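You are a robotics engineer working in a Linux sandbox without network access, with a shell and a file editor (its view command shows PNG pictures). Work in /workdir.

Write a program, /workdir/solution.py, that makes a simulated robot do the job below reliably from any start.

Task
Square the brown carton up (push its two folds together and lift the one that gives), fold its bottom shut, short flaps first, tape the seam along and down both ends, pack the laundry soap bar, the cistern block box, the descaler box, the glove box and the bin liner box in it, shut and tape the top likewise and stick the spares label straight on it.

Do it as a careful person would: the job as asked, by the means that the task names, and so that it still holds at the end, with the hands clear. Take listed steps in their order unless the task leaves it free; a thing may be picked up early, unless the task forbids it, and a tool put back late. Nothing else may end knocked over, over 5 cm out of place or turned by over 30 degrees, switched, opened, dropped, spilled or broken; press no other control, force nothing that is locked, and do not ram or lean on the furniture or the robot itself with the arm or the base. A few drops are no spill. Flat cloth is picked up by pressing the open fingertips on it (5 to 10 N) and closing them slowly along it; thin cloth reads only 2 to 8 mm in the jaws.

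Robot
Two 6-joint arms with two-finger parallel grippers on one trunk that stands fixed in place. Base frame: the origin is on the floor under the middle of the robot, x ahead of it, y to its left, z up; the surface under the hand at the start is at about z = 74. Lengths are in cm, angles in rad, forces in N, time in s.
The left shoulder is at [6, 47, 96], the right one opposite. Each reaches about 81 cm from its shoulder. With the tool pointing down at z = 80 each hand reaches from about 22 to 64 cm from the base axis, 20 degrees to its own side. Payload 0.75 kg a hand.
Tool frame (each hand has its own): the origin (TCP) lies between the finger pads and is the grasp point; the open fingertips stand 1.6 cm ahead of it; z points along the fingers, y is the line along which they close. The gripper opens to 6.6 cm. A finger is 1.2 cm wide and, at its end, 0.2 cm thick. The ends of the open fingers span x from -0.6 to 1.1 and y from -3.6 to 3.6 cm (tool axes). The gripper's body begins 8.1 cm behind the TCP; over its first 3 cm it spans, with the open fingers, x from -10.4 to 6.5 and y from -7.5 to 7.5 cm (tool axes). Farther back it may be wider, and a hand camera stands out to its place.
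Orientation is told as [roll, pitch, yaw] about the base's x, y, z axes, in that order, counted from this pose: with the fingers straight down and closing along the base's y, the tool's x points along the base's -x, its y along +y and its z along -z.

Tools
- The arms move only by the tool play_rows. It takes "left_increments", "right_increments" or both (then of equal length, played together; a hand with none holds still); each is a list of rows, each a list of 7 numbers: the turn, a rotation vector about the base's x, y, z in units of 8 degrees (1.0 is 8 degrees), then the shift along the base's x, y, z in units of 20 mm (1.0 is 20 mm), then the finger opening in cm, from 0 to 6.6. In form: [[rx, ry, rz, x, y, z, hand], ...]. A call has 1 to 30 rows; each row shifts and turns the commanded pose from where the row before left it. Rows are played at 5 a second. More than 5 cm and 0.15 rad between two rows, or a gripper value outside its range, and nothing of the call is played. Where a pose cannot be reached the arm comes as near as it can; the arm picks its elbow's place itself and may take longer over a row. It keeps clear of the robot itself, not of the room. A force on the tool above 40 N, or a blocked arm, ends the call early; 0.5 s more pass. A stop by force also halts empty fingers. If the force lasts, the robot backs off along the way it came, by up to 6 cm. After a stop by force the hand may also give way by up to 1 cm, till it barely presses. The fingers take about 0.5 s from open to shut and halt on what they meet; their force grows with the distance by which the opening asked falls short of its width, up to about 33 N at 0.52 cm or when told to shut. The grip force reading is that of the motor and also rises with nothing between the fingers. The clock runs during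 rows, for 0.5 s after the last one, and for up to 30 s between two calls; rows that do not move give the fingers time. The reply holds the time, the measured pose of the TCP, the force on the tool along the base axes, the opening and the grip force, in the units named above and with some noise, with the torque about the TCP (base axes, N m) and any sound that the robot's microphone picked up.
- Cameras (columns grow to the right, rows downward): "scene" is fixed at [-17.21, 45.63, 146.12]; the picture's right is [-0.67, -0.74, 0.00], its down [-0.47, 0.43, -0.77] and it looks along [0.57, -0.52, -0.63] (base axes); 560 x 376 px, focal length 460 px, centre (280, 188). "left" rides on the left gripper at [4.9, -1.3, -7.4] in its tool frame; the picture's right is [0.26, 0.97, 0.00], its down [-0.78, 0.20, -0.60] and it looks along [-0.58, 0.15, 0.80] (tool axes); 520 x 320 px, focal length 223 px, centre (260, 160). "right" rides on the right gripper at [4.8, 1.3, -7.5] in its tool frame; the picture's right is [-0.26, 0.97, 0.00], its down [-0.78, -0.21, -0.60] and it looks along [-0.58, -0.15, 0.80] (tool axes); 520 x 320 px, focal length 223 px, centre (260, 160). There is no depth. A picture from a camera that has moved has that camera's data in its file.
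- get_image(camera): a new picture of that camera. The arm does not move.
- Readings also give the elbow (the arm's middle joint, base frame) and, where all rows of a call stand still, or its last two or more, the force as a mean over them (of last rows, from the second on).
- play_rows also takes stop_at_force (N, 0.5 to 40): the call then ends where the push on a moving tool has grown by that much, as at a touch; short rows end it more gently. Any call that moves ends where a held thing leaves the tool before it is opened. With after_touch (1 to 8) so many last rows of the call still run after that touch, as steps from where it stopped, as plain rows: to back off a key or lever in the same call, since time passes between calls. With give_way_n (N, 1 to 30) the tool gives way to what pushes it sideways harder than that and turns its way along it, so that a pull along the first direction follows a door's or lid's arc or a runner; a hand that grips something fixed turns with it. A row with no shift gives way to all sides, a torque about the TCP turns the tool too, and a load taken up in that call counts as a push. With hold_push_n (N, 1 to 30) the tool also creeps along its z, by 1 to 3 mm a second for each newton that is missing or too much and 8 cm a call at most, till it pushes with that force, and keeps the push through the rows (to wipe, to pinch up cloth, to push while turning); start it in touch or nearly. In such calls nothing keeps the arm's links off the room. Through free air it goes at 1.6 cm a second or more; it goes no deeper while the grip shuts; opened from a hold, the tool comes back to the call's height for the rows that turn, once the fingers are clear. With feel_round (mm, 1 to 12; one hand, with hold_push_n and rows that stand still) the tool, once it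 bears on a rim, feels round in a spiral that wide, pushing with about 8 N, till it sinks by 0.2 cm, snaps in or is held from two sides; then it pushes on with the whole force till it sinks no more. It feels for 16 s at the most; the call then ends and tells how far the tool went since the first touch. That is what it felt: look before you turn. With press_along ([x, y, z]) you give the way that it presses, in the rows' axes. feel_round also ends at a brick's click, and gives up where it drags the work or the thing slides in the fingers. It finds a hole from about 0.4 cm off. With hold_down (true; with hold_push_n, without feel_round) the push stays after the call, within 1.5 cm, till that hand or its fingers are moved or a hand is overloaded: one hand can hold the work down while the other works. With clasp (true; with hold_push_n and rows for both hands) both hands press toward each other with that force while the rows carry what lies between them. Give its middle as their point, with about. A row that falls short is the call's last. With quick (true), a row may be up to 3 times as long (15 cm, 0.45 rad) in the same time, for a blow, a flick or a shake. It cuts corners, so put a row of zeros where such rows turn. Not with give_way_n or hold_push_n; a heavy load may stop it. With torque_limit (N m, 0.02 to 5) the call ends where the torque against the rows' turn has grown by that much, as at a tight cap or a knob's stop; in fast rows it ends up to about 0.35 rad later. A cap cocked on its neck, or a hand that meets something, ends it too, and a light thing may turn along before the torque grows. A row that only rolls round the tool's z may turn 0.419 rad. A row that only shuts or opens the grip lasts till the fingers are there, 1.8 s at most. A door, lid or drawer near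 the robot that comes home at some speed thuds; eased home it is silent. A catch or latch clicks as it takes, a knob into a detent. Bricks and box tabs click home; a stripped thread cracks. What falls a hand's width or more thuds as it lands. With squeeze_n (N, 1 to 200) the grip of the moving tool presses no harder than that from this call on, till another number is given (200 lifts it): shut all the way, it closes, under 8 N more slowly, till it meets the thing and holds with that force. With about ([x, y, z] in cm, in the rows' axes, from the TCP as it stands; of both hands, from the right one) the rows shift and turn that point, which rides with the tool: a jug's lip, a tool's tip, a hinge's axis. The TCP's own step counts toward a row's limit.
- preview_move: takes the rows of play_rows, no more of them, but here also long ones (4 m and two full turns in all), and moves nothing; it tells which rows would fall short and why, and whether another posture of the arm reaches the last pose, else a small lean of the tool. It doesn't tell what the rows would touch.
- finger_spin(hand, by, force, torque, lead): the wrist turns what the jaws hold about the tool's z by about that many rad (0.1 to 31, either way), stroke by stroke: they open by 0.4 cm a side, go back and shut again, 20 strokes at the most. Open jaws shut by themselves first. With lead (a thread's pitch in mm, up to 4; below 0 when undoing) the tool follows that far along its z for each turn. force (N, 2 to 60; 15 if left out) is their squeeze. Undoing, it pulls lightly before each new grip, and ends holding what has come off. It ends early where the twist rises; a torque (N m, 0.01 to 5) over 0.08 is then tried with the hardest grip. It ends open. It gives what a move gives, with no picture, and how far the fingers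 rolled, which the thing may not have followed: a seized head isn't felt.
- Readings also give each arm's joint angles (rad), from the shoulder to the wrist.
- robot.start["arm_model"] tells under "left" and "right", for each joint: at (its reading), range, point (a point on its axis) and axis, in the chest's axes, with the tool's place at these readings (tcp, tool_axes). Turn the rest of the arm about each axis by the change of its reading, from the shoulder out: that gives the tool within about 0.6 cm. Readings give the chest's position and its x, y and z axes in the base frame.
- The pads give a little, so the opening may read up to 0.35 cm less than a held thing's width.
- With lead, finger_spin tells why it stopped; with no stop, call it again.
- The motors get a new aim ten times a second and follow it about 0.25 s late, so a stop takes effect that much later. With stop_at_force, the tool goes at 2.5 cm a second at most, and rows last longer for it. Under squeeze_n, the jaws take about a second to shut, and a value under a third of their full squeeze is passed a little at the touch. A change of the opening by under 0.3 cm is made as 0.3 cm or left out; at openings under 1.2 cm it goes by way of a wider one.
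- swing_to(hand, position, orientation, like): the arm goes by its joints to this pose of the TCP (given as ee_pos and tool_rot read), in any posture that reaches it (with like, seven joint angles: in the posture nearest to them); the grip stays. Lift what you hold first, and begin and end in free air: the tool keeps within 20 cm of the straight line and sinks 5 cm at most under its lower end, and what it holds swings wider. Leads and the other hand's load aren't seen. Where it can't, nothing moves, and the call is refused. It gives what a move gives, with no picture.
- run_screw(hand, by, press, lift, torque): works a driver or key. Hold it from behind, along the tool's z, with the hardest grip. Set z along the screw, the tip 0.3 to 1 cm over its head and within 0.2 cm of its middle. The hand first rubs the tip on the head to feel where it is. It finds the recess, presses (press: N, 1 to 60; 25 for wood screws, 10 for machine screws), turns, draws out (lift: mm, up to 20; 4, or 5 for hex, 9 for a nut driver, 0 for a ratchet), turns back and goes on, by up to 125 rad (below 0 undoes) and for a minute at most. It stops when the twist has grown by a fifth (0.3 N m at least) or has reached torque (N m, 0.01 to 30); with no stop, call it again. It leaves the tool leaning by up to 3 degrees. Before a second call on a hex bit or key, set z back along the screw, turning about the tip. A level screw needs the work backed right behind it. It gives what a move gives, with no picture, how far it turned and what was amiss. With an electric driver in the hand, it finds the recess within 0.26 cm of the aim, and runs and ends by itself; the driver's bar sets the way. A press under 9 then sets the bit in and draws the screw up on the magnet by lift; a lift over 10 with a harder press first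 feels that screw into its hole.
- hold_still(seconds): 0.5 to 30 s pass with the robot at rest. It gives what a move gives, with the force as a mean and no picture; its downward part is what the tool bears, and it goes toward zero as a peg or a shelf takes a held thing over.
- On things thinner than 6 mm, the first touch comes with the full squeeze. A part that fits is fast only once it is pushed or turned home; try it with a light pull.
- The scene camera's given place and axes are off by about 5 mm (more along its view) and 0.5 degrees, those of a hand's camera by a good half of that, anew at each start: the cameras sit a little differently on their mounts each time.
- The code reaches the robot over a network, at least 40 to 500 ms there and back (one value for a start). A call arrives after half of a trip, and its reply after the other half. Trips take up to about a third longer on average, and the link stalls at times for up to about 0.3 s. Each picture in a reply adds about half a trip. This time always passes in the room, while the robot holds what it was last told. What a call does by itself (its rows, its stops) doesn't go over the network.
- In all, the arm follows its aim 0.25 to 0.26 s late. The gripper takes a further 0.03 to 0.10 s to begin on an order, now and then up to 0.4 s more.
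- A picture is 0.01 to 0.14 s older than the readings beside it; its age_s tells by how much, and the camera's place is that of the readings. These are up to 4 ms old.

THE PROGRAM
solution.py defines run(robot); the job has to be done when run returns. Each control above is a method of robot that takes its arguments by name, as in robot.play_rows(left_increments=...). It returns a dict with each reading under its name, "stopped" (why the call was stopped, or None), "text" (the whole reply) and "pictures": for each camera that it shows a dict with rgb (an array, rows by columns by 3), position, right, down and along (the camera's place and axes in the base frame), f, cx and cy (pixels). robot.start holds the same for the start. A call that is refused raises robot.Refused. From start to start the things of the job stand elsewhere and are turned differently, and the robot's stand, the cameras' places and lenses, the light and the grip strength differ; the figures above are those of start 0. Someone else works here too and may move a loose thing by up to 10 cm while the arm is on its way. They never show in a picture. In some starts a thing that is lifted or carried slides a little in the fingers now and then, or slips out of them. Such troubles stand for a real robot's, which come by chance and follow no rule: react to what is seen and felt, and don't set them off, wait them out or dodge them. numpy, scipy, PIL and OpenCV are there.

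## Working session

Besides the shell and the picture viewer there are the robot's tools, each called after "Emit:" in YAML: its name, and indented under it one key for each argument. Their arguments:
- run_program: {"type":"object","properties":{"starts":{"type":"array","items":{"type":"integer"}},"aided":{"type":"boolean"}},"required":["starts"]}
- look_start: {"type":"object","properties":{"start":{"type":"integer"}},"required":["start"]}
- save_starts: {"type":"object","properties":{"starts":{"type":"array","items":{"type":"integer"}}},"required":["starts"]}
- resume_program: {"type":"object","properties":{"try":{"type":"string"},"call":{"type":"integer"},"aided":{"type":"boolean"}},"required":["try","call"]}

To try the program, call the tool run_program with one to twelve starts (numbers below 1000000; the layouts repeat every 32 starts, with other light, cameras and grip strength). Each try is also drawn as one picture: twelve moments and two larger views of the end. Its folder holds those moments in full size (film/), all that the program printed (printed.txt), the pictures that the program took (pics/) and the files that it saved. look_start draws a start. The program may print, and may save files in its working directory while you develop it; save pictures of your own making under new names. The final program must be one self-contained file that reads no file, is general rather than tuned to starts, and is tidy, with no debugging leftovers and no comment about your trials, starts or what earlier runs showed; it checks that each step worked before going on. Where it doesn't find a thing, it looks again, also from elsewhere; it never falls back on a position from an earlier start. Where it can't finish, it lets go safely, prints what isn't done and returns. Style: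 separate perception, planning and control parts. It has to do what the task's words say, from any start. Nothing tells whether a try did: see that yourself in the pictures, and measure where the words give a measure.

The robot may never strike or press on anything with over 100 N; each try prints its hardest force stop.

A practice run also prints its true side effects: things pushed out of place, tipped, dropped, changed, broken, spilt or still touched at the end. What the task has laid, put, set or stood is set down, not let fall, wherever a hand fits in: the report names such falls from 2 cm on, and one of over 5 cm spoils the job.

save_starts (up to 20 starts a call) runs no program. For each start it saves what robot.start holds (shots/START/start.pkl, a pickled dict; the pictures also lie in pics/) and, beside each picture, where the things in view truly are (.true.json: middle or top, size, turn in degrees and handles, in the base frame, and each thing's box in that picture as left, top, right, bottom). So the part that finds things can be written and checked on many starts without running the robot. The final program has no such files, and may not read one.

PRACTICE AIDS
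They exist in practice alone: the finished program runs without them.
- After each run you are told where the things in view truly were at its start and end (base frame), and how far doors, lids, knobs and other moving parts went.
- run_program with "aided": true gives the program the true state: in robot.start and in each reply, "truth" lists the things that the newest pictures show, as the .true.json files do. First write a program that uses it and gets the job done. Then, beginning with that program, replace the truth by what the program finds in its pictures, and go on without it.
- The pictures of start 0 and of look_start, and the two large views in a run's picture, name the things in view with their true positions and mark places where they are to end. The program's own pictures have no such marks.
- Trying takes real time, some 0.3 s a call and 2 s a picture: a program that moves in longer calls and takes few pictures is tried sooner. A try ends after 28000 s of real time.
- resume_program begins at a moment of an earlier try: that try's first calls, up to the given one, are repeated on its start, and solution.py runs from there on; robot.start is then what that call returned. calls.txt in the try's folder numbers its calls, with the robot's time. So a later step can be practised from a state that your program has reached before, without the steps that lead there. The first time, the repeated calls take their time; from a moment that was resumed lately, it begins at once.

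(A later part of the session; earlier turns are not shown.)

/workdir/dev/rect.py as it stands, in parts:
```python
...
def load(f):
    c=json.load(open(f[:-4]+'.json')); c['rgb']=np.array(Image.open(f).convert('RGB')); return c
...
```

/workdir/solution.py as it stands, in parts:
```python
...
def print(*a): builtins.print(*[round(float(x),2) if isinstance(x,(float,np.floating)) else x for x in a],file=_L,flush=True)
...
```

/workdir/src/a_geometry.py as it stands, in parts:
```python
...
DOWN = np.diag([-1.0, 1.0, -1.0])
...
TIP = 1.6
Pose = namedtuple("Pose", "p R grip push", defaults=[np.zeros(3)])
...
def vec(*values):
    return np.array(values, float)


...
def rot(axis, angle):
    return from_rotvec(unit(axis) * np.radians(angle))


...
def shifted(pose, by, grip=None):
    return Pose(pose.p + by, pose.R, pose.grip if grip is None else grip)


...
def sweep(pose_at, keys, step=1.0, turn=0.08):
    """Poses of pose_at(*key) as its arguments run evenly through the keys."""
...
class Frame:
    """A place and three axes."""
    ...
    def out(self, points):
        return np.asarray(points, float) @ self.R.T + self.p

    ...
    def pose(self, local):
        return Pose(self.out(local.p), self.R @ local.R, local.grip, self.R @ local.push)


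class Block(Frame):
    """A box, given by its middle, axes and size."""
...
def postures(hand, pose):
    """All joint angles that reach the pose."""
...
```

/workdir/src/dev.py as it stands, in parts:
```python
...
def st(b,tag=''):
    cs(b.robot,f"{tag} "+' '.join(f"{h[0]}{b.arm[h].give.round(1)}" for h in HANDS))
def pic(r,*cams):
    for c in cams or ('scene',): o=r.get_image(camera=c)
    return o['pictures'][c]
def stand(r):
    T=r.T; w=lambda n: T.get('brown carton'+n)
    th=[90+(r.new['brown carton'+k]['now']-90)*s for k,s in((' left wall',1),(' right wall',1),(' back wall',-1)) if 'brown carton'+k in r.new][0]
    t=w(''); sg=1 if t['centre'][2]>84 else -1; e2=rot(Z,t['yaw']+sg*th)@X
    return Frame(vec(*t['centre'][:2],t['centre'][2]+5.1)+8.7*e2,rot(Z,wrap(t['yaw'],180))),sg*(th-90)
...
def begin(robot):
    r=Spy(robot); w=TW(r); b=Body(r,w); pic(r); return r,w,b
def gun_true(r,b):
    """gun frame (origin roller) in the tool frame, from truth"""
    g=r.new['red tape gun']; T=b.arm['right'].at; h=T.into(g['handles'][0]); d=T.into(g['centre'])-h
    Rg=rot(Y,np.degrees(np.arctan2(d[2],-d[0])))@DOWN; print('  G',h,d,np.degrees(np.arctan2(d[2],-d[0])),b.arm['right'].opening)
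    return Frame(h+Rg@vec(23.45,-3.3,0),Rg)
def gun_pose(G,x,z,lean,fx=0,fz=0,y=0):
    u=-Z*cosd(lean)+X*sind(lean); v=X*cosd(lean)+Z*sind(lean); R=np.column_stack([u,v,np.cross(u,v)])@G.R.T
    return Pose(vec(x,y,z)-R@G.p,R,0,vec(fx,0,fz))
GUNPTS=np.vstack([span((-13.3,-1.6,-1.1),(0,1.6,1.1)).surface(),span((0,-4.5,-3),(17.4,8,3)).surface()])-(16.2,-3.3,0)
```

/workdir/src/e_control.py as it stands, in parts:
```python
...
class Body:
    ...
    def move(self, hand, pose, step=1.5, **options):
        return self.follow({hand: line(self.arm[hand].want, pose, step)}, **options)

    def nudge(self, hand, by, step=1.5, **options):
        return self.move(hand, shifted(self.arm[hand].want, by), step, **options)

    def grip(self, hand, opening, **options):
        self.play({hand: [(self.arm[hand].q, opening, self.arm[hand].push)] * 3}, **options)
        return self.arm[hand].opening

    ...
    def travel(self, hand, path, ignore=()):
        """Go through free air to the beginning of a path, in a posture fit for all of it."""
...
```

```bash
cd /workdir && cat src/lib0.py; cat src/x0.py; ls runs; ls runs/036*; cat runs/036*/log.txt | cut -c1-220 | tail -30
```

```text
import numpy as np, time, json, pickle
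from scipy.spatial.transform import Rotation as Rot
np.set_printoptions(precision=2,suppress=True,linewidth=200)
import builtins
_L=open('log.txt','w')
def print(*a): builtins.print(*a,file=_L,flush=True)
R0=np.diag([-1.,1,-1])
A=lambda *a: np.array(a,float)
def rpy2R(r): return Rot.from_euler('xyz',r).as_matrix()@R0
def R2rpy(R): return Rot.from_matrix(R@R0).as_euler('xyz')
def unit(v):
    v=np.asarray(v,float); return v/np.linalg.norm(v)
def rot(ax,deg): return Rot.from_rotvec(unit(ax)*np.radians(deg)).as_matrix()
def rv(R): return Rot.from_matrix(R).as_rotvec()
def tool(z,y):
    z=unit(z); y=np.asarray(y,float); y=unit(y-z*(y@z)); return np.array([np.cross(y,z),y,z]).T
X,Y,Z=np.eye(3)
def seg(a,b,ds=3.0,dr=0.12,n=None):
    w=rv(b[1]@a[1].T)
    n=n or max(1,int(np.ceil(max(np.linalg.norm(b[0]-a[0])/ds,np.linalg.norm(w)/dr))))
    return [(a[0]+(b[0]-a[0])*k/n,Rot.from_rotvec(w*k/n).as_matrix()@a[1],b[2]) for k in range(1,n+1)]
class C:
    def __init__(s,robot):
        s.r=robot; s.o=robot.start; s.truth=robot.start.get('truth')
        s.cmd={h:(s.p(h),s.R(h),s.o[h+'_opening'] if s.o[h+'_grip_force']<3 and s.o[h+'_opening']>0.3 else 0) for h in('left','right')}
    def p(s,h): return np.array(s.o[h+'_ee_pos'])
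    def R(s,h): return rpy2R(s.o[h+'_tool_rot'])
    def F(s,h): return np.array(s.o[h+'_contact_force'])
    def play(s,paths,**kw):
        n=max(len(v) for v in paths.values())
        paths={h:list(v)+[v[-1]]*(n-len(v)) for h,v in paths.items()}
        for i in range(0,n,30):
            a={}
            for h,v in paths.items():
                rows=[]; c=s.cmd[h]
                for q in v[i:i+30]:
                    rows.append([*(np.degrees(rv(q[1]@c[1].T))/8),*((q[0]-c[0])/2),float(min(6.6,max(0,q[2])))]); c=q
                a[h+'_increments']=[[float(x) for x in r] for r in rows]; s.cmd[h]=c
            s.o=s.r.play_rows(**a,**kw); s.truth=s.o.get('truth')
            extra=[l for l in s.o['text'].split('\n') if not l.startswith(('left_','right_','chest','clock','left joints','right joints','stops so'))]
            if extra: print('  !',[e.replace('the force on the tool changed by as much as was asked; the commanded pose now lies on the row\'s line, as far along as the tool got','touch') for e in extra])
            if 'out of reach' in s.o['text']: raise SystemExit
            if s.o['stopped']:
                for h in paths: s.cmd[h]=(s.p(h),s.R(h),s.cmd[h][2])
                return s.o['stopped']
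    def tgt(s,h,p=None,R=None,g=None,d=None):
        c=s.cmd[h]
        return ((c[0] if p is None else np.asarray(p,float))+(0 if d is None else np.asarray(d,float)),c[1] if R is None else R,c[2] if g is None else g)
    def go(s,h,p=None,R=None,g=None,d=None,ds=3.0,dr=0.12,n=None,**kw):
        return s.play({h:seg(s.cmd[h],s.tgt(h,p,R,g,d),ds,dr,n)},**kw)
    def swing(s,h,p,R,like=None):
        kw={} if like is None else {'like':[float(x) for x in like]}
        s.o=s.r.swing_to(hand=h,position=[float(x) for x in p],orientation=R2rpy(R).tolist(),**kw); s.truth=s.o.get('truth')
        s.cmd[h]=(np.asarray(p,float),R,s.cmd[h][2])
        if s.o['stopped']: print('  ! swing',s.o['stopped'])
    def show(s,h,tag=''):
        print(f"{tag} t{s.o['clock']:.0f} {h[0]} p{s.p(h)} e{s.p(h)-s.cmd[h][0]} a{np.degrees(rv(s.R(h)@s.cmd[h][1].T)).round(1)} F{s.F(h)} op{s.o[h+'_opening']}")
    def img(s,*cams):
        for c in cams:
            o=s.r.get_image(camera=c); s.truth=o.get('truth')
        return o['pictures'][c]
    def T(s): return {t['name']:t for t in s.truth or []}
    def cs(s,tag=''):
        T=s.T(); c=T.get('brown carton',{})
        print('  C',tag,c.get('centre'),c.get('yaw'),c.get('tilt'),' '.join(''.join(w[0] for w in n.split()[2:4])+f"={t['now']:.0f}" for n,t in sorted(T.items(),key=lambda a:a[0].split()[3:]+a[0].split()) if 'now' in t))
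    def cam(s,h):
        if h=='left': p,r,d,a=[4.9,-1.3,-7.4],[.26,.97,0],[-.78,.2,-.6],[-.58,.15,.8]
        else: p,r,d,a=[4.8,1.3,-7.5],[-.26,.97,0],[-.78,-.21,-.6],[-.58,-.15,.8]
        return np.array(p),Rot.from_matrix(np.array([r,d,a]).T).as_matrix()
    def q(s,h): return np.array(s.o[h+'_joint angles'])
    def look(s,h,eye,at,up=.3,shot=True):
        cp,cR=s.cam(h); v=cR@unit([0,-up,1]); a=unit(np.array(at,float)-eye); best=None
        B=Rot.align_vectors([a],[v])[0].as_matrix()
        for k in range(0,360,10):
            R=rot(a,k)@B; p=eye-R@cp; q=ik(h,p,R,s.q(h))
            if q is None: continue
            cost=abs(q[4])+.3*abs(q[6])+.2*abs(q[5]-1)
            if best is None or cost<best[0]: best=(cost,p,R,q)
        if best is None: print('  ! no look',eye); return
        try: s.swing(h,*best[1:])
        except s.r.Refused as e: print('  ! look refused',eye,e); return
        if shot: return s.img(h)
    def settle(s,h,p,R=None,n=2):
        for k in range(n):
            e=np.asarray(p)-s.p(h)
            if np.linalg.norm(e)<.12: break
            s.go(h,d=e,R=None if R is None else R@s.R(h).T@s.cmd[h][1])
import warnings; warnings.filterwarnings('ignore')
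LO=A(-3.05,-1.81,0,.04,-3.05,-1.83,-3.05); HI=A(3.05,1.22,0,3.1,3.05,2.19,3.05)
MT=np.array([[0,0,1.],[0,1,0],[-1,0,0]])
def Rx(a): c,s=np.cos(a),np.sin(a); return np.array([[1,0,0],[0,c,-s],[0,s,c]])
def Ry(a): c,s=np.cos(a),np.sin(a); return np.array([[c,0,s],[0,1,0],[-s,0,c]])
def Rz(a): c,s=np.cos(a),np.sin(a); return np.array([[c,-s,0],[s,c,0],[0,0,1]])
def iks(h,p,R,m=0.03):
    sg=1 if h=='right' else -1
    w=p-20*R[:,2]-A(6,-47*sg,96); r=np.hypot(w[0],w[1]); D=np.hypot(r,w[2])
    if D>60.4 or D<8: return []
    hd=np.arctan2(w[1],w[0]); a=np.arccos((30.58**2+D*D-900)/(2*30.58*D)); b=np.arccos((900+D*D-30.58**2)/(60*D)); el=np.arctan2(w[2],r)
    q2=np.pi/2-el-a-.196; fp=b-el; q4=fp+np.pi/2-q2
    W=(Rz(hd)@Ry(fp)).T@R@MT.T; out=[]
    for f in(1,-1):
        q6=f*np.arccos(np.clip(W[0,0],-1,1)); q5=np.arctan2(f*W[1,0],-f*W[2,0]); q7=np.arctan2(f*W[0,1],f*W[0,2])
        q=A(sg*hd,q2,0,q4,sg*q5,q6,sg*q7); mm=A(m,m,0,m,m,m,m)
        if (q>=LO+mm).all() and (q<=HI-mm).all(): out.append(q)
    return out
def ik(h,p,R,near=None):
    o=iks(h,np.asarray(p,float),R)
    if not o: return None
    return min(o,key=lambda q: np.abs(q-near).sum() if near is not None else abs(q[4]))
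def gunpose(roller,t,lean,off=(19.25,-3.3,-.4)):
    f=np.radians(lean); u=-Z*np.cos(f)-t*np.sin(f); v=-t*np.cos(f)+Z*np.sin(f); w=np.cross(u,v)
    return roller-u*off[0]-v*off[1]-w*off[2],tool(-w,v)
def pickgun(c,dx=4.4,z=77.3):
    h='right'; c.go(h,p=[36,-50,95],R=R0,g=6.6); c.img('right')
    g=c.T()['red tape gun']; gx=rot(Z,g['yaw'])@X; gy=rot(Z,g['yaw'])@Y
    P=A(*g['handles'][0])+gx*dx; P[2]=z; R=tool(-Z,gy)
    c.go(h,p=P+8*Z,R=R,g=3.6); c.go(h,p=P+4*Z); c.settle(h,P+4*Z); c.go(h,d=-4*Z,ds=1)
    c.go(h,g=0,n=4); c.go(h,d=5*Z,ds=1); c.go(h,d=20*Z)
def gs(c,tag=''):
    g=c.T().get('red tape gun')
    if g:
        R=c.R('right'); p=c.p('right')
        print('  G',tag,R.T@(A(*g['centre'])-p),R.T@(A(*g['handles'][0])-p),g['tilt'],'M',c.o['right_moment'])
def fr(c):
    t=c.T()['brown carton']; return A(*t['centre'][:2],74),rot(Z,t['yaw'])@X,rot(Z,t['yaw'])@Y
class Dia:
    """state: s,z of left fold, dx, yaw, roll, th, al, eL, eR, gL, gR, dep, sq"""
    K='s z dx yaw roll th al eL eR gL gR dep sq up pitch'.split()
    def __init__(d,c,o,yaw):
        d.c=c; d.o=o; d.y0=yaw
        d.cur=dict(s=-12,z=.5,dx=0,yaw=yaw,roll=0,th=0,al=0,eL=-70,eR=-70,gL=6.6,gR=6.6,dep=.6,sq=-3,up=0,pitch=0)
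    def st(d,k):
        ex=rot(Z,k['yaw'])@X; ez=np.cross(Z,ex); u=lambda a: A(np.cos(np.radians(a)),np.sin(np.radians(a)))
        a=A(k['s'],k['z']); cc=a+24*u(k['al'])+17*u(k['al']+k['th']); m=(a+cc)/2; dg=unit(cc-a)
        e0=rot(Z,d.y0)@X; M=d.o+m[0]*e0+m[1]*Z+k['dx']*X; W=rot(ex,-k['roll']); out={}
        for h,f,sg,e,g,a1 in(('left',a,1,k['eL'],k['gL'],k['al']),('right',cc,-1,k['eR'],k['gR'],-k['al']-k['th'])):
            z=u(e)*[sg,1]; n=u(e+90)*[sg,1]; lam=-g/2+k['dep']*max(0,-np.tan(np.radians(a1-e)))
            t=f+sg*dg*k['sq']/2+z*(k['dep']-1.6)-lam*n-m
            zz=z[0]*ex+z[1]*Z; R=np.array([-ez,np.cross(zz,-ez),zz]).T
            out[h]=(M+W@(t[0]*ex+t[1]*Z-k['up']*ez),W@R@rot(Y,-k['pitch']),g)
        return out
    def to(d,k=8,**n):
        new={**d.cur,**n}; P=[d.st({q:d.cur[q]+(new[q]-d.cur[q])*i/k for q in d.K}) for i in range(1,k+1)]; d.cur=new
        c=d.c; c.play({h:[p[h] for p in P] for h in('left','right')}); print(n)
        print('   ',*[f"{h[0]} e{c.p(h)-c.cmd[h][0]} F{c.F(h)}" for h in c.cmd]); c.cs()

def stand(c):
    T=c.T(); t=T['brown carton']; th=[90+(T[k]['now']-90)*s for k,s in(('brown carton left wall',1),('brown carton right wall',1),('brown carton back wall',-1)) if k in T][0]
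    ex=rot(Z,t['yaw'])@X; e2=rot(Z,t['yaw']+th)@X
    return A(*t['centre'][:2],93)+8.4*e2,ex,np.cross(Z,ex)
def fold(c,h,H,n,lean=18,side=0,amax=90,flip=1,pics=(),pre=.8):
    """H hinge point, n outward normal"""
    m=np.cross(Z,n); R=tool(-Z+n*np.tan(np.radians(lean))+m*np.tan(np.radians(side)),n*flip); tip=-1.6*R[:,2]
    c.go(h,p=H+1.9*n+11*Z+tip,R=R,g=0); c.go(h,d=-2*Z); e=H+1.9*n+tip-c.p(h); c.go(h,d=e*[1,1,0]-.5*Z)
    c.go(h,d=-6*Z,ds=.5,stop_at_force=5); c.show(h); c.cs(); p0=c.p(h); t=p0-tip-H; r=np.hypot(t@n,t[2]); print('tip',t@n,t[2])
    def P(a):
        b=np.radians(min(a,45)); q=t+8.3*(Z*(np.cos(b)-1)-n*np.sin(b))
        if a>45: q=rot(m,45-a)@q
        return (H+q+tip-(1.1+pre*max(0,1-a/60))*Z-.3*n*min(1,a/5),R,0)
    cur=0; c.play({h:[P(0)]})
    for a in [x for x in (15,30,45,60,75,90,110,130,140) if x<amax]+[amax]:
        st=c.play({h:[P(q) for q in np.linspace(cur,a,4)[1:]]}); cur=a; c.show(h); c.cs(a)
        if a in pics: c.img('scene',h)
        if st: break
    return P
def fk(h,q):
    sg=1 if h=='right' else -1; Q=Rz(sg*q[0]); fp=q[3]+q[1]-np.pi/2
    el=A(6,-47*sg,96)+Q@Ry(q[1]+.196)@A(0,0,30.58); w=el+Q@Ry(fp)@A(30,0,0)
    R=Q@Ry(fp)@Rx(sg*q[4])@Ry(q[5])@Rx(sg*q[6])@MT
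    return w+20*R[:,2],R,el,w
SIDE={'left':Y,'right':-Y}
def cosd(a): return np.cos(np.radians(a))
def sind(a): return np.sin(np.radians(a))
def flap_pose(h,H,n,r,a,lam,g,beta=14,c0=-2,dz=0):
    m=np.cross(Z,n); m=m*np.sign(m@SIDE[h]); d=lambda a: Z*cosd(a)-n*sind(a); f=n*cosd(lam)+Z*sind(lam)
    z=-(d(lam)*cosd(beta)+m*sind(beta)); x=unit(m-z*(m@z)); R=np.array([x,np.cross(z,x),z]).T
    return (H+r*d(a)+c0*m-1.6*z-f*g/2+dz*Z,R,g)
def keys(fn,K,n):
    out=[]
    for a,b,k in zip(K,K[1:],n): out+=[fn(*(A(*a)+(A(*b)-A(*a))*i/k)) for i in range(1,k+1)]
    return out
def chk(c,h,path):
    q=c.q(h)
    for i,(p,R,g) in enumerate(path):
        n=ik(h,p,R,q)
        if n is None or np.abs(n-q).max()>1: print('  ! path',h,i,p,q,n); return False
        q=n
    return True
def jgo(c,h,p,R,g=None,like=None):
    q0=ik(h,*c.cmd[h][:2],c.q(h)); q0=c.q(h) if q0 is None else q0; q1=ik(h,p,R,q0 if like is None else like); g=c.cmd[h][2] if g is None else g
    if q1 is None: print('  ! no ik',h,p); raise SystemExit
    n=2
    while True:
        P=[(*fk(h,q0+(q1-q0)*(1-np.cos(np.pi*i/n))/2)[:2],g) for i in range(n+1)]
        if all(np.linalg.norm(a[0]-b[0])<4 and np.linalg.norm(rv(a[1]@b[1].T))<.14 for a,b in zip(P,P[1:])): break
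        n+=1
    return c.play({h:P[1:]})
def arrive(c,h,p,R,g,v,k=.4):
    """come to p along -v, correcting the error measured on the way; returns the bias"""
    c.go(h,p=p+k*v,R=R,g=g,ds=1.5); b=c.cmd[h][0]-c.p(h); c.go(h,p=p+b,ds=1); return b
def stand(c):
    T=c.T(); w=lambda n: T.get('brown carton'+n)
    th=[90+(w(k)['now']-90)*s for k,s in((' left wall',1),(' right wall',1),(' back wall',-1)) if w(k)][0]
    t=w(''); ex=rot(Z,t['yaw'])@X; sg=1 if w(' inside')['top'][2]>88 else -1; e2=rot(Z,t['yaw']+sg*th)@X
    return A(*t['centre'][:2],93)+8.7*e2,ex,e2
def short(c,h,H,n,lam0=0,pics=False):
    p,R,_=flap_pose(h,H,n,4.5,0,lam0,4); jgo(c,h,p-7*R[:,2],R,4+lam0/8); b=arrive(c,h,p,R,4+lam0/8,-7*R[:,2]); print('bias',b)
    F=lambda r,a,lam,g: flap_pose(h,H+b,n,r,a,lam,g)
    K=[(4.5,0,lam0,4),(4.5,lam0,lam0,0),(4.5,50,50,0),(4.8,58,45,6.6),(5,70,15,6.6),(5,90,0,6.6),(5,115,0,6.6),(5,140,0,6.6)]
    for a,b in zip(K,K[1:]):
        path=keys(F,[a,b],[8]); chk(c,h,path); c.play({h:path}); print(b,c.p(h)-c.cmd[h][0],c.F(h)); c.cs()
        if pics: c.img('scene')
    c.play({h:keys(F,[K[-1],(5,60,0,6.6)],[4])}); c.go(h,d=9*Z+4*SIDE[h]*0-2*X); c.img('scene'); c.cs()
def short(c,h,H,n,lam0=0,pics=False):
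    g0=4+lam0/8; p,R,_=flap_pose(h,H,n,4.5,0,lam0,0); jgo(c,h,p+7*Z,R,g0); B=arrive(c,h,p,R,g0,7*Z); print('bias',B)
    F=lambda r,a,lam,g: flap_pose(h,H+B,n,r,a,lam,g)
    K=[(4.5,0,lam0,0),(4.5,lam0,lam0,0),(4.5,50,50,0),(4.8,58,45,6.6),(5,70,15,6.6),(5,90,0,6.6),(5,115,0,6.6),(5,140,0,6.6)]
    for a,b in zip(K,K[1:]):
        path=keys(F,[a,b],[8]); chk(c,h,path); c.play({h:path}); print(b,c.p(h)-c.cmd[h][0],c.F(h)); c.cs()
        if pics: c.img('scene')
    c.play({h:keys(F,[K[-1],(5,60,0,6.6)],[4])}); c.go(h,d=9*Z-2*X); c.img('scene'); c.cs()
import numpy as np, time, json, pickle
from scipy.spatial.transform import Rotation as Rot
R0=np.diag([-1.,1,-1])
def rpy2R(r): return Rot.from_euler('xyz',r).as_matrix()@R0
def R2rpy(R): return Rot.from_matrix(R@R0).as_euler('xyz')
def unit(v):
    v=np.asarray(v,float); return v/np.linalg.norm(v)
def camtool(st,h):
    R=rpy2R(st[h+'_tool_rot']); p=np.array(st[h+'_ee_pos']); c=st['pictures'][h]
    return R.T@(c['position']-p), R.T@np.array([c['right'],c['down'],c['along']]).T
def look(robot,h,eye,at,down,tag):
    cp,cR=camtool(robot.start,h)
    a=unit(np.array(at,float)-eye); r=unit(np.cross(down,a)); d=np.cross(a,r)
    R=Rot.from_matrix(np.array([r,d,a]).T@cR.T).as_matrix()
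    p=np.array(eye)-R@cp
    t=time.time()
    try:
        o=robot.swing_to(hand=h,position=p.tolist(),orientation=R2rpy(R).tolist())
    except robot.Refused as e:
        print(tag,'refused',e); return
    print(tag,'want',p.round(2),R2rpy(R).round(3),'got',o[h+'_ee_pos'],o[h+'_tool_rot'],o['clock'],time.time()-t)
    t=time.time()
    o=robot.get_image(camera=h)
    print('img',time.time()-t,list(o.keys()))
    return o
def run(robot):
    print(robot.start.keys())
    print([a for a in dir(robot) if not a.startswith('_')])
    t=time.time()
    o=robot.play_rows(left_increments=[[0,0,0,0,1,1,6.6]]*5,right_increments=[[0,0,0,0,0,1,6.6]]*5)
    print(o['text'],o.keys(),o['pictures'].keys(),time.time()-t)
    print(json.dumps(o.get('truth')))
    up=[0,0,1]
    look(robot,'right',[42,-12,108],[72,-10,88],up,'leaf')
    look(robot,'right',[54,-20,107],[76,-18,94],up,'leaf2')
    look(robot,'right',[52,-4,107],[74,0,94],up,'leaf3')
    look(robot,'right',[50,-18,97],[70,-16,82],up,'leaf4')
    look(robot,'right',[48,-4,97],[68,0,82],up,'leaf5')
    o=look(robot,'right',[45,-52,104],[48,-52,77],[1,0,0],'gun')
    print(o['text']); print(json.dumps(o.get('truth')))
    look(robot,'right',[56,-50,95],[60,-50,77],[1,0,0],'gun2')
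    look(robot,'right',[56,-36,92],[58,-50,77],up,'gun3')
    look(robot,'right',[56,-66,90],[58,-50,77],up,'gun4')
    look(robot,'left',[44,24,96],[57,21,80],up,'label')
    look(robot,'left',[52,38,92],[57,21,80],up,'label2')
    look(robot,'left',[28,22,87],[36,8,75],up,'fold')
    print(robot.preview_move(left_increments=[[0,0,0,30,0,0,6.6]])['text'])
    print(robot.hold_still(seconds=1)['text'])
003_start0
004_start0
005_start0
006_start0
007_start0
008_start17
009_start17
010_start17
011_start17
012_start17
013_start10
014_start10
015_start10
016_start10
017_start10
018_start10
019_start10
020_start10
021_start10
022_start10
023_start10
024_start0
025_start3
025_start40
026_start10
027_start10
028_start10
029_start10
029_start3
030_start10
031_start10
032_start10
033_start10
034_start10
035_start10
036_start10
037_start10
calls.txt
film
film.png
log.txt
pics
printed.txt
replies.pkl
solution.py
  C3  l[-0.2 -0.2  0.8] r[-0.3 -0.5 -1.8] [30.9, -14.8, 87.9] -13.0 90 bb=90 fb=90 lb=90 rb=90 ft=3 bw=92
{'name': 'red tape gun', 'centre': [44.3, -60.3, 76.9], 'size': [30.7, 12.5, 5.8], 'yaw': 2.0, 'tilt': 0, 'foot_top_z': [74.0, 79.8], 'handles': [[35.0, -62.3, 76.9]]}
2.2
  G [ 2.36  0.06 -2.08] [-7.38  1.76  5.69] 37.63 2.17
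EXC Failure('the right arm finds no way to where it has to go') [('run', 543), ('travel', 476)]
```

View /workdir/start0/pics/000_scene.png

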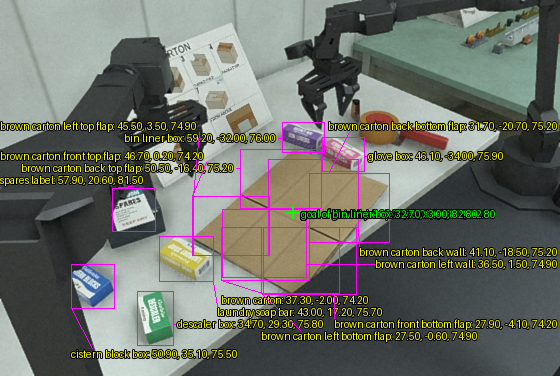

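```bash
cd /workdir && awk '/^def run\(robot\)/{c++} c==1' runs/036*/solution.py | head -40; tail -5 runs/036*/calls.txt | cut -c1-200; ls runs/003*/pics | head -40; cat shots/10/pics/000_scene.true.json | python3 -c "
import json,sys
for t in json.load(sys.stdin)['things']: print(t)"
```

```text
def run(robot):
    r,w,b=begin(robot); R,L='right','left'; a=b.arm[R]
    F,sh=stand(r); w.carton=Block(F.p-9.3*Z,F.R,(25,17.8,19.6))
    b.nudge(L,-1*Z); b.nudge(R,8*Z); st(b)
    b.travel(R,[Pose(vec(36,-50,95),DOWN,6.6)]); pic(r,R); g=r.T['red tape gun']; print(g)
    G=Frame(g['handles'][0],rot(Z,g['yaw'])); p=G.pose(Pose(vec(4.2,0,0),DOWN,4.6)); p.p[2]=77
    b.travel(R,[shifted(p,7*Z)]); b.move(R,p); print(b.grip(R,0)); b.nudge(R,4*Z,step=.7); b.nudge(R,12*Z); pic(r,R); G=gun_true(r,b); a.load=G.out(GUNPTS)
    P=lambda *k: F.pose(gun_pose(G,*k))
    b.travel(R,sweep(P,[(17,-5,5),(13.6,1.7,10),(0,1.7,25),(-13.6,1.7,40),(-13.6,-5,55)]),ignore=['red tape gun']); pic(r,'scene',L,R); G=gun_true(r,b); st(b)

_run=run
135 265.3 s play_rows
136 266.7 s play_rows
137 268.4 s play_rows
138 270.6 s play_rows
139 270.6 s get_image
000_left.json
000_left.png
000_right.json
000_right.png
000_scene.json
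000_scene.png
003_right.json
003_right.png
005_right.json
005_right.png
009_right.json
009_right.png
012_right.json
012_right.png
014_right.json
014_right.png
017_right.json
017_right.png
019_right.json
019_right.png
022_left.json
022_left.png
024_left.json
024_left.png
026_left.json
026_left.png
{'name': 'brown carton', 'centre': [38.3, -12.6, 74.2], 'size': [24.0, 10.6, 0.4], 'yaw': -81.0, 'tilt': 0, 'foot_top_z': [74.0, 74.3]}
{'name': 'laundry soap bar', 'centre': [36.8, 33.6, 75.7], 'size': [9.5, 5.2, 3.4], 'yaw': 66.0, 'tilt': 0, 'foot_top_z': [74.0, 77.4], 'box': [202, 87, 221, 115]}
{'name': 'brown carton inside', 'top': [33.6, -13.3, 82.8], 'size': [22.8, 15.8], 'yaw': -81.0}
{'name': 'cistern block box', 'centre': [28.8, 13.2, 75.5], 'size': [9.8, 5.0, 3.0], 'yaw': -10.0, 'tilt': 0, 'foot_top_z': [74.0, 77.0], 'box': [193, 138, 228, 163]}
{'name': 'descaler box', 'centre': [25.2, 26.7, 75.8], 'size': [8.2, 4.4, 3.6], 'yaw': -92.0, 'tilt': 0, 'foot_top_z': [74.0, 77.6], 'box': [173, 111, 196, 139]}
{'name': 'glove box', 'centre': [28.2, -46.0, 75.9], 'size': [10.5, 5.0, 3.8], 'yaw': 1.0, 'tilt': 0, 'foot_top_z': [74.0, 77.8], 'box': [283, 307, 337, 356]}
{'name': 'bin liner box', 'centre': [47.2, -48.7, 76.0], 'size': [11.0, 4.4, 4.0], 'yaw': 1.0, 'tilt': 0, 'foot_top_z': [74.0, 78.0], 'box': [362, 280, 417, 325]}
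{'name': 'spares label', 'centre': [44.1, 13.5, 81.5], 'size': [7.6, 11.4, 0.0], 'yaw': -108.0, 'tilt': 0, 'foot_top_z': [81.4, 81.6], 'box': [236, 111, 246, 130]}
{'name': 'brown carton back bottom flap', 'centre': [31.3, -30.8, 75.2], 'handles': [[28.5, -35.2, 75.2]], 'moves': 'turns', 'axis': [0.15, -0.99, 0.0], 'pivot': [35.6, -30.2, 75.2], 'now': 0.0, 'shut_open': [90.0, 0.0], 'box': [248, 226, 335, 317]}
{'name': 'brown carton back wall', 'centre': [40.9, -29.3, 75.2], 'moves': 'turns', 'axis': [-0.99, -0.15, 0.0], 'pivot': [42.7, -41.2, 75.0], 'now': 178.0, 'shut_open': [90.0, 0.0], 'box': [274, 204, 370, 298]}
{'name': 'brown carton front bottom flap', 'centre': [28.7, -14.0, 74.2], 'handles': [[24.7, -10.7, 74.2]], 'moves': 'turns', 'axis': [-0.15, 0.99, 0.0], 'pivot': [33.0, -13.4, 74.2], 'now': 0.0, 'shut_open': [90.0, 0.0], 'box': [241, 225, 274, 264]}
{'name': 'brown carton left bottom flap', 'centre': [28.6, -10.5, 74.9], 'handles': [[25.6, -13.7, 75.0]], 'moves': 'turns', 'axis': [0.15, -0.99, 0.03], 'pivot': [32.9, -9.8, 74.9], 'now': 0.0, 'shut_open': [90.0, 0.0], 'box': [242, 188, 275, 241]}
{'name': 'brown carton left wall', 'centre': [37.7, -9.1, 74.9], 'moves': 'turns', 'axis': [-0.99, -0.15, 0.0], 'pivot': [39.0, -17.5, 75.0], 'now': 2.0, 'shut_open': [90.0, 0.0], 'box': [244, 167, 305, 224]}
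{'name': 'brown carton back top flap', 'centre': [50.4, -27.9, 75.2], 'handles': [[53.8, -27.3, 75.2]], 'moves': 'turns', 'axis': [-0.15, 0.99, 0.0], 'pivot': [46.1, -28.5, 75.2], 'now': 0.0, 'shut_open': [90.0, 0.0], 'box': [308, 190, 394, 271]}
{'name': 'brown carton front top flap', 'centre': [47.8, -11.1, 74.2], 'handles': [[51.2, -10.5, 74.2]], 'moves': 'turns', 'axis': [0.15, -0.99, 0.0], 'pivot': [43.5, -11.7, 74.2], 'now': 0.0, 'shut_open': [90.0, 0.0], 'box': [307, 190, 330, 205]}
{'name': 'brown carton left top flap', 'centre': [46.9, -7.7, 74.9], 'handles': [[50.3, -7.1, 74.9]], 'moves': 'turns', 'axis': [-0.15, 0.99, -0.03], 'pivot': [42.6, -8.3, 74.9], 'now': 0.0, 'shut_open': [90.0, 0.0], 'box': [270, 157, 330, 205]}
```

```bash
cd /workdir && RUN=003 dev/v 2 1.3 9,12,14,17,19 
```

```text
/workdir/runs/003_start0 5
```

View /workdir/v/a.png

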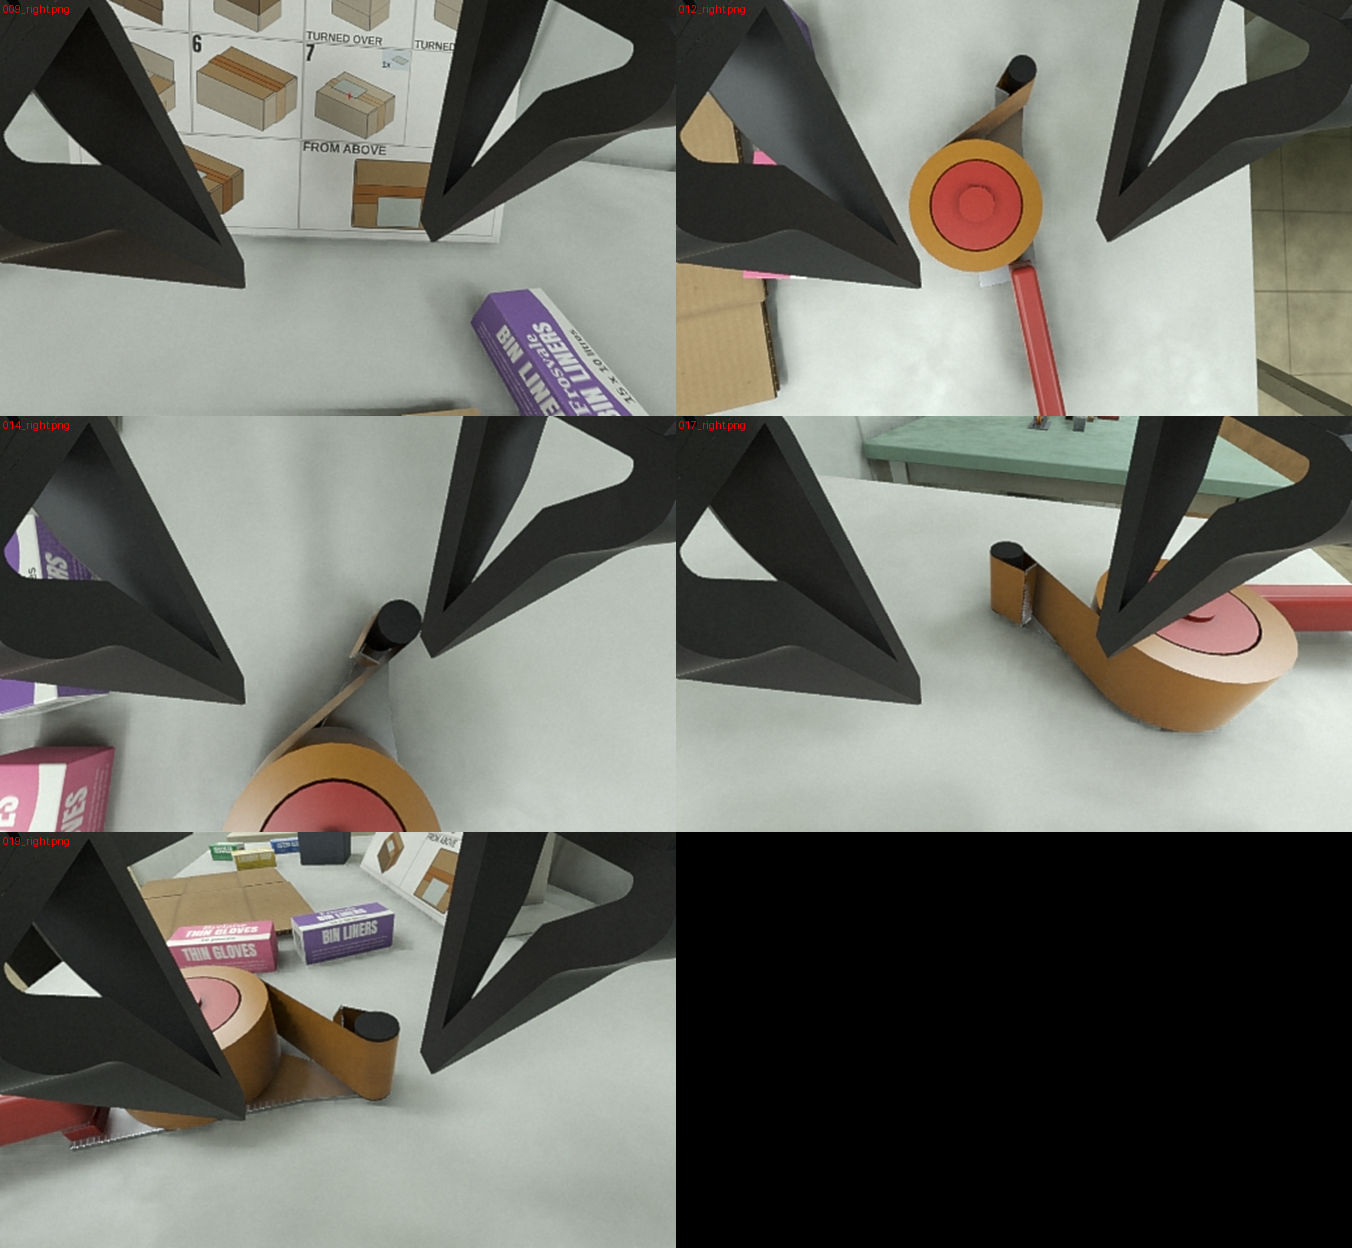

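```bash
cd /workdir && dev/b <<'E'
def run(robot):
    r,w,b=begin(robot); R,L='right','left'; a=b.arm[R]
    F,sh=stand(r); w.carton=Block(F.p-9.3*Z,F.R,(25,17.8,19.6)); print(F.p,F.yaw,sh)
    b.travel(R,[Pose(vec(36,-55,94),DOWN,6.6)]); pic(r,R); g=r.T['red tape gun']
    G=Frame(vec(*g['handles'][0][:2],0),rot(Z,g['yaw'])); T=rot(Y,-20)@DOWN; p=G.pose(Pose(vec(7.25-1.2,0,75.7)-TIP*T[:,2],T,4.2))
    b.travel(R,[shifted(p,7*Z-2*X)]); b.move(R,shifted(p,-1*X)); b.move(R,p); print(b.grip(R,0)); b.nudge(R,4*Z,step=.7); b.nudge(R,12*Z); pic(r,R); G=gun_true(r,b); a.load=G.out(GUNPTS); print(G.p,G.R)
    P=lambda *k: F.pose(gun_pose(G,*k))
    path=sweep(P,[(18,5,10),(17,-5,5),(13.6,1.7,10),(0,1.7,25),(-13.6,1.7,40),(-13.6,-5,55)])
    for p in path[::4]: print(p.p,postures(R,p))
    b.travel(R,path[:25],ignore=['red tape gun']); pic(r,'scene',L,R); G=gun_true(r,b); st(b)
E
```

```text
(no output)
```

Emit:
resume_program:
  try: "036_start10"
  call: 130
  aided: true

```text
start 10: the program ran to its end; ended at 281 s after 17 calls; force stops 0; side effects: sp carton front bottom is still touched; sp gun is still touched; sp carton back bottom is still touched; picture: runs/038_start10/film.png
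truly, at the start (base frame, cm): brown carton middle [38.3, -12.6, 74.2], turned -81.0 degrees; laundry soap bar middle [36.8, 33.6, 75.7], turned 66.0 degrees; brown carton inside top [33.6, -13.3, 82.8], turned -81.0 degrees; cistern block box middle [28.8, 13.2, 75.5], turned -10.0 degrees; descaler box middle [25.2, 26.7, 75.8], turned -92.0 degrees; glove box middle [28.2, -46.0, 75.9], turned 1.0 degrees; bin liner box middle [47.2, -48.7, 76.0], turned 1.0 degrees; spares label middle [44.1, 13.5, 81.5], turned -108.0 degrees; brown carton back bottom flap middle [31.3, -30.8, 75.2], turned to 0.0 degrees (shut 90.0, open 0.0); brown carton back wall middle [40.9, -29.3, 75.2], turned to 178.0 degrees (shut 90.0, open 0.0); brown carton front bottom flap middle [28.7, -14.0, 74.2], turned to 0.0 degrees (shut 90.0, open 0.0); brown carton left bottom flap middle [28.6, -10.5, 74.9], turned to 0.0 degrees (shut 90.0, open 0.0); brown carton left wall middle [37.7, -9.1, 74.9], turned to 2.0 degrees (shut 90.0, open 0.0); brown carton back top flap middle [50.4, -27.9, 75.2], turned to 0.0 degrees (shut 90.0, open 0.0); brown carton front top flap middle [47.8, -11.1, 74.2], turned to 0.0 degrees (shut 90.0, open 0.0); brown carton left top flap middle [46.9, -7.7, 74.9], turned to 0.0 degrees (shut 90.0, open 0.0)
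truly, at the end (base frame, cm): brown carton middle [31.0, -14.8, 87.9], turned -13.0 degrees; laundry soap bar middle [36.8, 33.6, 75.7], turned 66.0 degrees; brown carton inside top [32.8, -6.3, 92.6], turned -13.0 degrees; descaler box middle [25.2, 26.7, 75.8], turned -92.0 degrees; glove box middle [28.2, -46.0, 75.9], turned 1.0 degrees; bin liner box middle [47.2, -48.8, 76.0], turned 2.0 degrees; spares label middle [44.1, 13.5, 81.5], turned -108.0 degrees; brown carton left bottom flap middle [25.3, -4.7, 92.8], turned to 90.0 degrees (shut 90.0, open 0.0); brown carton front bottom flap middle [31.9, -10.6, 93.2], turned to 90.3 degrees (shut 90.0, open 0.0); red tape gun middle [53.8, -11.6, 113.5], turned 14.0 degrees; brown carton back bottom flap middle [34.2, -2.2, 93.2], turned to 90.0 degrees (shut 90.0, open 0.0); brown carton left wall middle [21.2, -3.7, 87.9], turned to 88.5 degrees (shut 90.0, open 0.0); brown carton right wall middle [44.9, -9.0, 87.9], turned to 88.5 degrees (shut 90.0, open 0.0); brown carton front top flap middle [31.0, -14.6, 78.3], turned to 2.7 degrees (shut 90.0, open 0.0); brown carton right top flap middle [44.9, -9.0, 78.7], turned to -0.0 degrees (shut 90.0, open 0.0); label feeder middle [46.5, 12.7, 77.7], turned -108.0 degrees
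truly, parts that move: brown carton back bottom flap turns from 90 (shut) to 0 (open) degrees: 0 at the start, 0 to 90.1 on the way, 90 at the end; brown carton back wall turns from 90 (shut) to 0 (open) degrees: 178 at the start, 91.5 to 178 on the way, 91.5 at the end; brown carton front bottom flap turns from 90 (shut) to 0 (open) degrees: 0 at the start, 0 to 90.3 on the way, 90.3 at the end; brown carton left bottom flap turns from 90 (shut) to 0 (open) degrees: 0 at the start, 0 to 90 on the way, 90 at the end; brown carton left wall turns from 90 (shut) to 0 (open) degrees: 2 at the start, 2 to 88.5 on the way, 88.5 at the end; brown carton back top flap turns from 90 (shut) to 0 (open) degrees: 0 at the start, 0 to 0 on the way, 0 at the end; brown carton front top flap turns from 90 (shut) to 0 (open) degrees: 0 at the start, 0 to 2.8 on the way, 2.7 at the end; brown carton left top flap turns from 90 (shut) to 0 (open) degrees: 0 at the start, 0 to 0 on the way, 0 at the end
```

```bash
cd /workdir && dev/l; dev/v 3 1 -3:
```

```text
/workdir/runs/038_start10 147 280.8 s get_image
[33.08 -6.38 93.  ] -13.0 -1.5
  ! 2 ["right hand out of reach, approached as far as the arm can: row 24 (row 24: the arm can't take that pose from this posture; short by 1.7 cm and 0.07 rad)"]
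2.17
  G [ 5.11 -0.14 -1.44] [-8.86  1.45  3.01] 18.77 2.17
[-17.09  -3.44   6.1 ] [[-0.95  0.   -0.32]
 [ 0.    1.    0.  ]
 [ 0.32  0.   -0.95]]
[ 50.79 -10.75 116.47] [array([0.43, 0.26, 1.34, 1.17, 0.89, 1.63]), array([ 0.43,  0.26,  1.34, -1.97, -0.89, -1.51])]
[ 50.98 -10.8  113.12] [array([0.42, 0.28, 1.42, 1.25, 0.87, 1.53]), array([ 0.42,  0.28,  1.42, -1.89, -0.87, -1.61])]
[ 51.18 -10.84 109.76] [array([0.42, 0.31, 1.49, 1.33, 0.86, 1.43]), array([ 0.42,  0.31,  1.49, -1.81, -0.86, -1.71])]
[ 51.38 -10.89 106.38] [array([0.41, 0.35, 1.54, 1.41, 0.85, 1.34]), array([ 0.41,  0.35,  1.54, -1.73, -0.85, -1.81])]
[ 49.43 -10.44 109.11] [array([0.44, 0.26, 1.57, 1.37, 0.82, 1.38]), array([ 0.44,  0.26,  1.57, -1.77, -0.82, -1.77])]
[ 47.48  -9.99 111.82] [array([0.48, 0.19, 1.59, 1.32, 0.79, 1.43]), array([ 0.48,  0.19,  1.59, -1.82, -0.79, -1.71])]
[ 44.7   -9.35 113.17] [array([0.53, 0.1 , 1.66, 1.3 , 0.73, 1.43]), array([ 0.53,  0.1 ,  1.66, -1.84, -0.73, -1.71])]
[ 41.11  -8.52 113.13] [array([0.61, 0.01, 1.78, 1.33, 0.63, 1.36]), array([ 0.61,  0.01,  1.78, -1.81, -0.63, -1.78])]
[ 37.52  -7.69 113.04] [array([ 0.7 , -0.07,  1.88,  1.36,  0.53,  1.31]), array([ 0.7 , -0.07,  1.88, -1.78, -0.53, -1.84])]
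[ 33.94  -6.86 112.9 ] [array([ 0.8 , -0.13,  1.96,  1.39,  0.41,  1.26]), array([ 0.8 , -0.13,  1.96, -1.75, -0.41, -1.89])]
[ 30.36  -6.04 112.72] [array([ 0.92, -0.19,  2.03,  1.42,  0.28,  1.21]), array([ 0.92, -0.19,  2.03, -1.72, -0.28, -1.93])]
[ 26.8   -5.21 112.48] [array([ 1.05, -0.23,  2.09,  1.47,  0.14,  1.15]), array([ 1.05, -0.23,  2.09, -1.67, -0.14, -1.99])]
[ 23.25  -4.39 112.19] [array([ 1.19, -0.26,  2.13, -2.28,  0.02, -1.4 ]), array([ 1.19, -0.26,  2.13,  0.86, -0.02,  1.74])]
[ 19.72  -3.58 111.86] [array([ 1.34, -0.26,  2.15, -1.77,  0.17, -1.92]), array([ 1.34, -0.26,  2.15,  1.38, -0.17,  1.22])]
[ 16.2   -2.77 111.47] [array([ 1.48, -0.25,  2.15, -1.73,  0.33, -1.96]), array([ 1.48, -0.25,  2.15,  1.41, -0.33,  1.18])]
[ 12.71  -1.96 111.05] [array([ 1.62, -0.21,  2.14, -1.71,  0.48, -1.98]), array([ 1.62, -0.21,  2.14,  1.43, -0.48,  1.16])]
[ 10.29  -1.4  109.29] [array([ 1.72, -0.16,  2.16, -1.78,  0.6 , -1.92]), array([ 1.72, -0.16,  2.16,  1.36, -0.6 ,  1.22])]
[  8.99  -1.1  106.15] [array([ 1.77, -0.08,  2.2 , -1.91,  0.71, -1.82]), array([ 1.77, -0.08,  2.2 ,  1.23, -0.71,  1.33])]
[  7.78  -0.82 102.89] [array([ 1.82,  0.02,  2.24, -2.  ,  0.82, -1.74]), array([ 1.82,  0.02,  2.24,  1.14, -0.82,  1.4 ])]
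  G [ 5.76  0.95 -2.75] [-8.54  1.63  3.72] 23.54 2.17
  C17  l[ 0.  0. -0.] r[ 0.1 -0.1 -0.5] [31.0, -14.8, 87.9] -13.0 90 bb=90 fb=90 lb=90 ft=3 lw=88
/workdir/runs/038_start10 3
```

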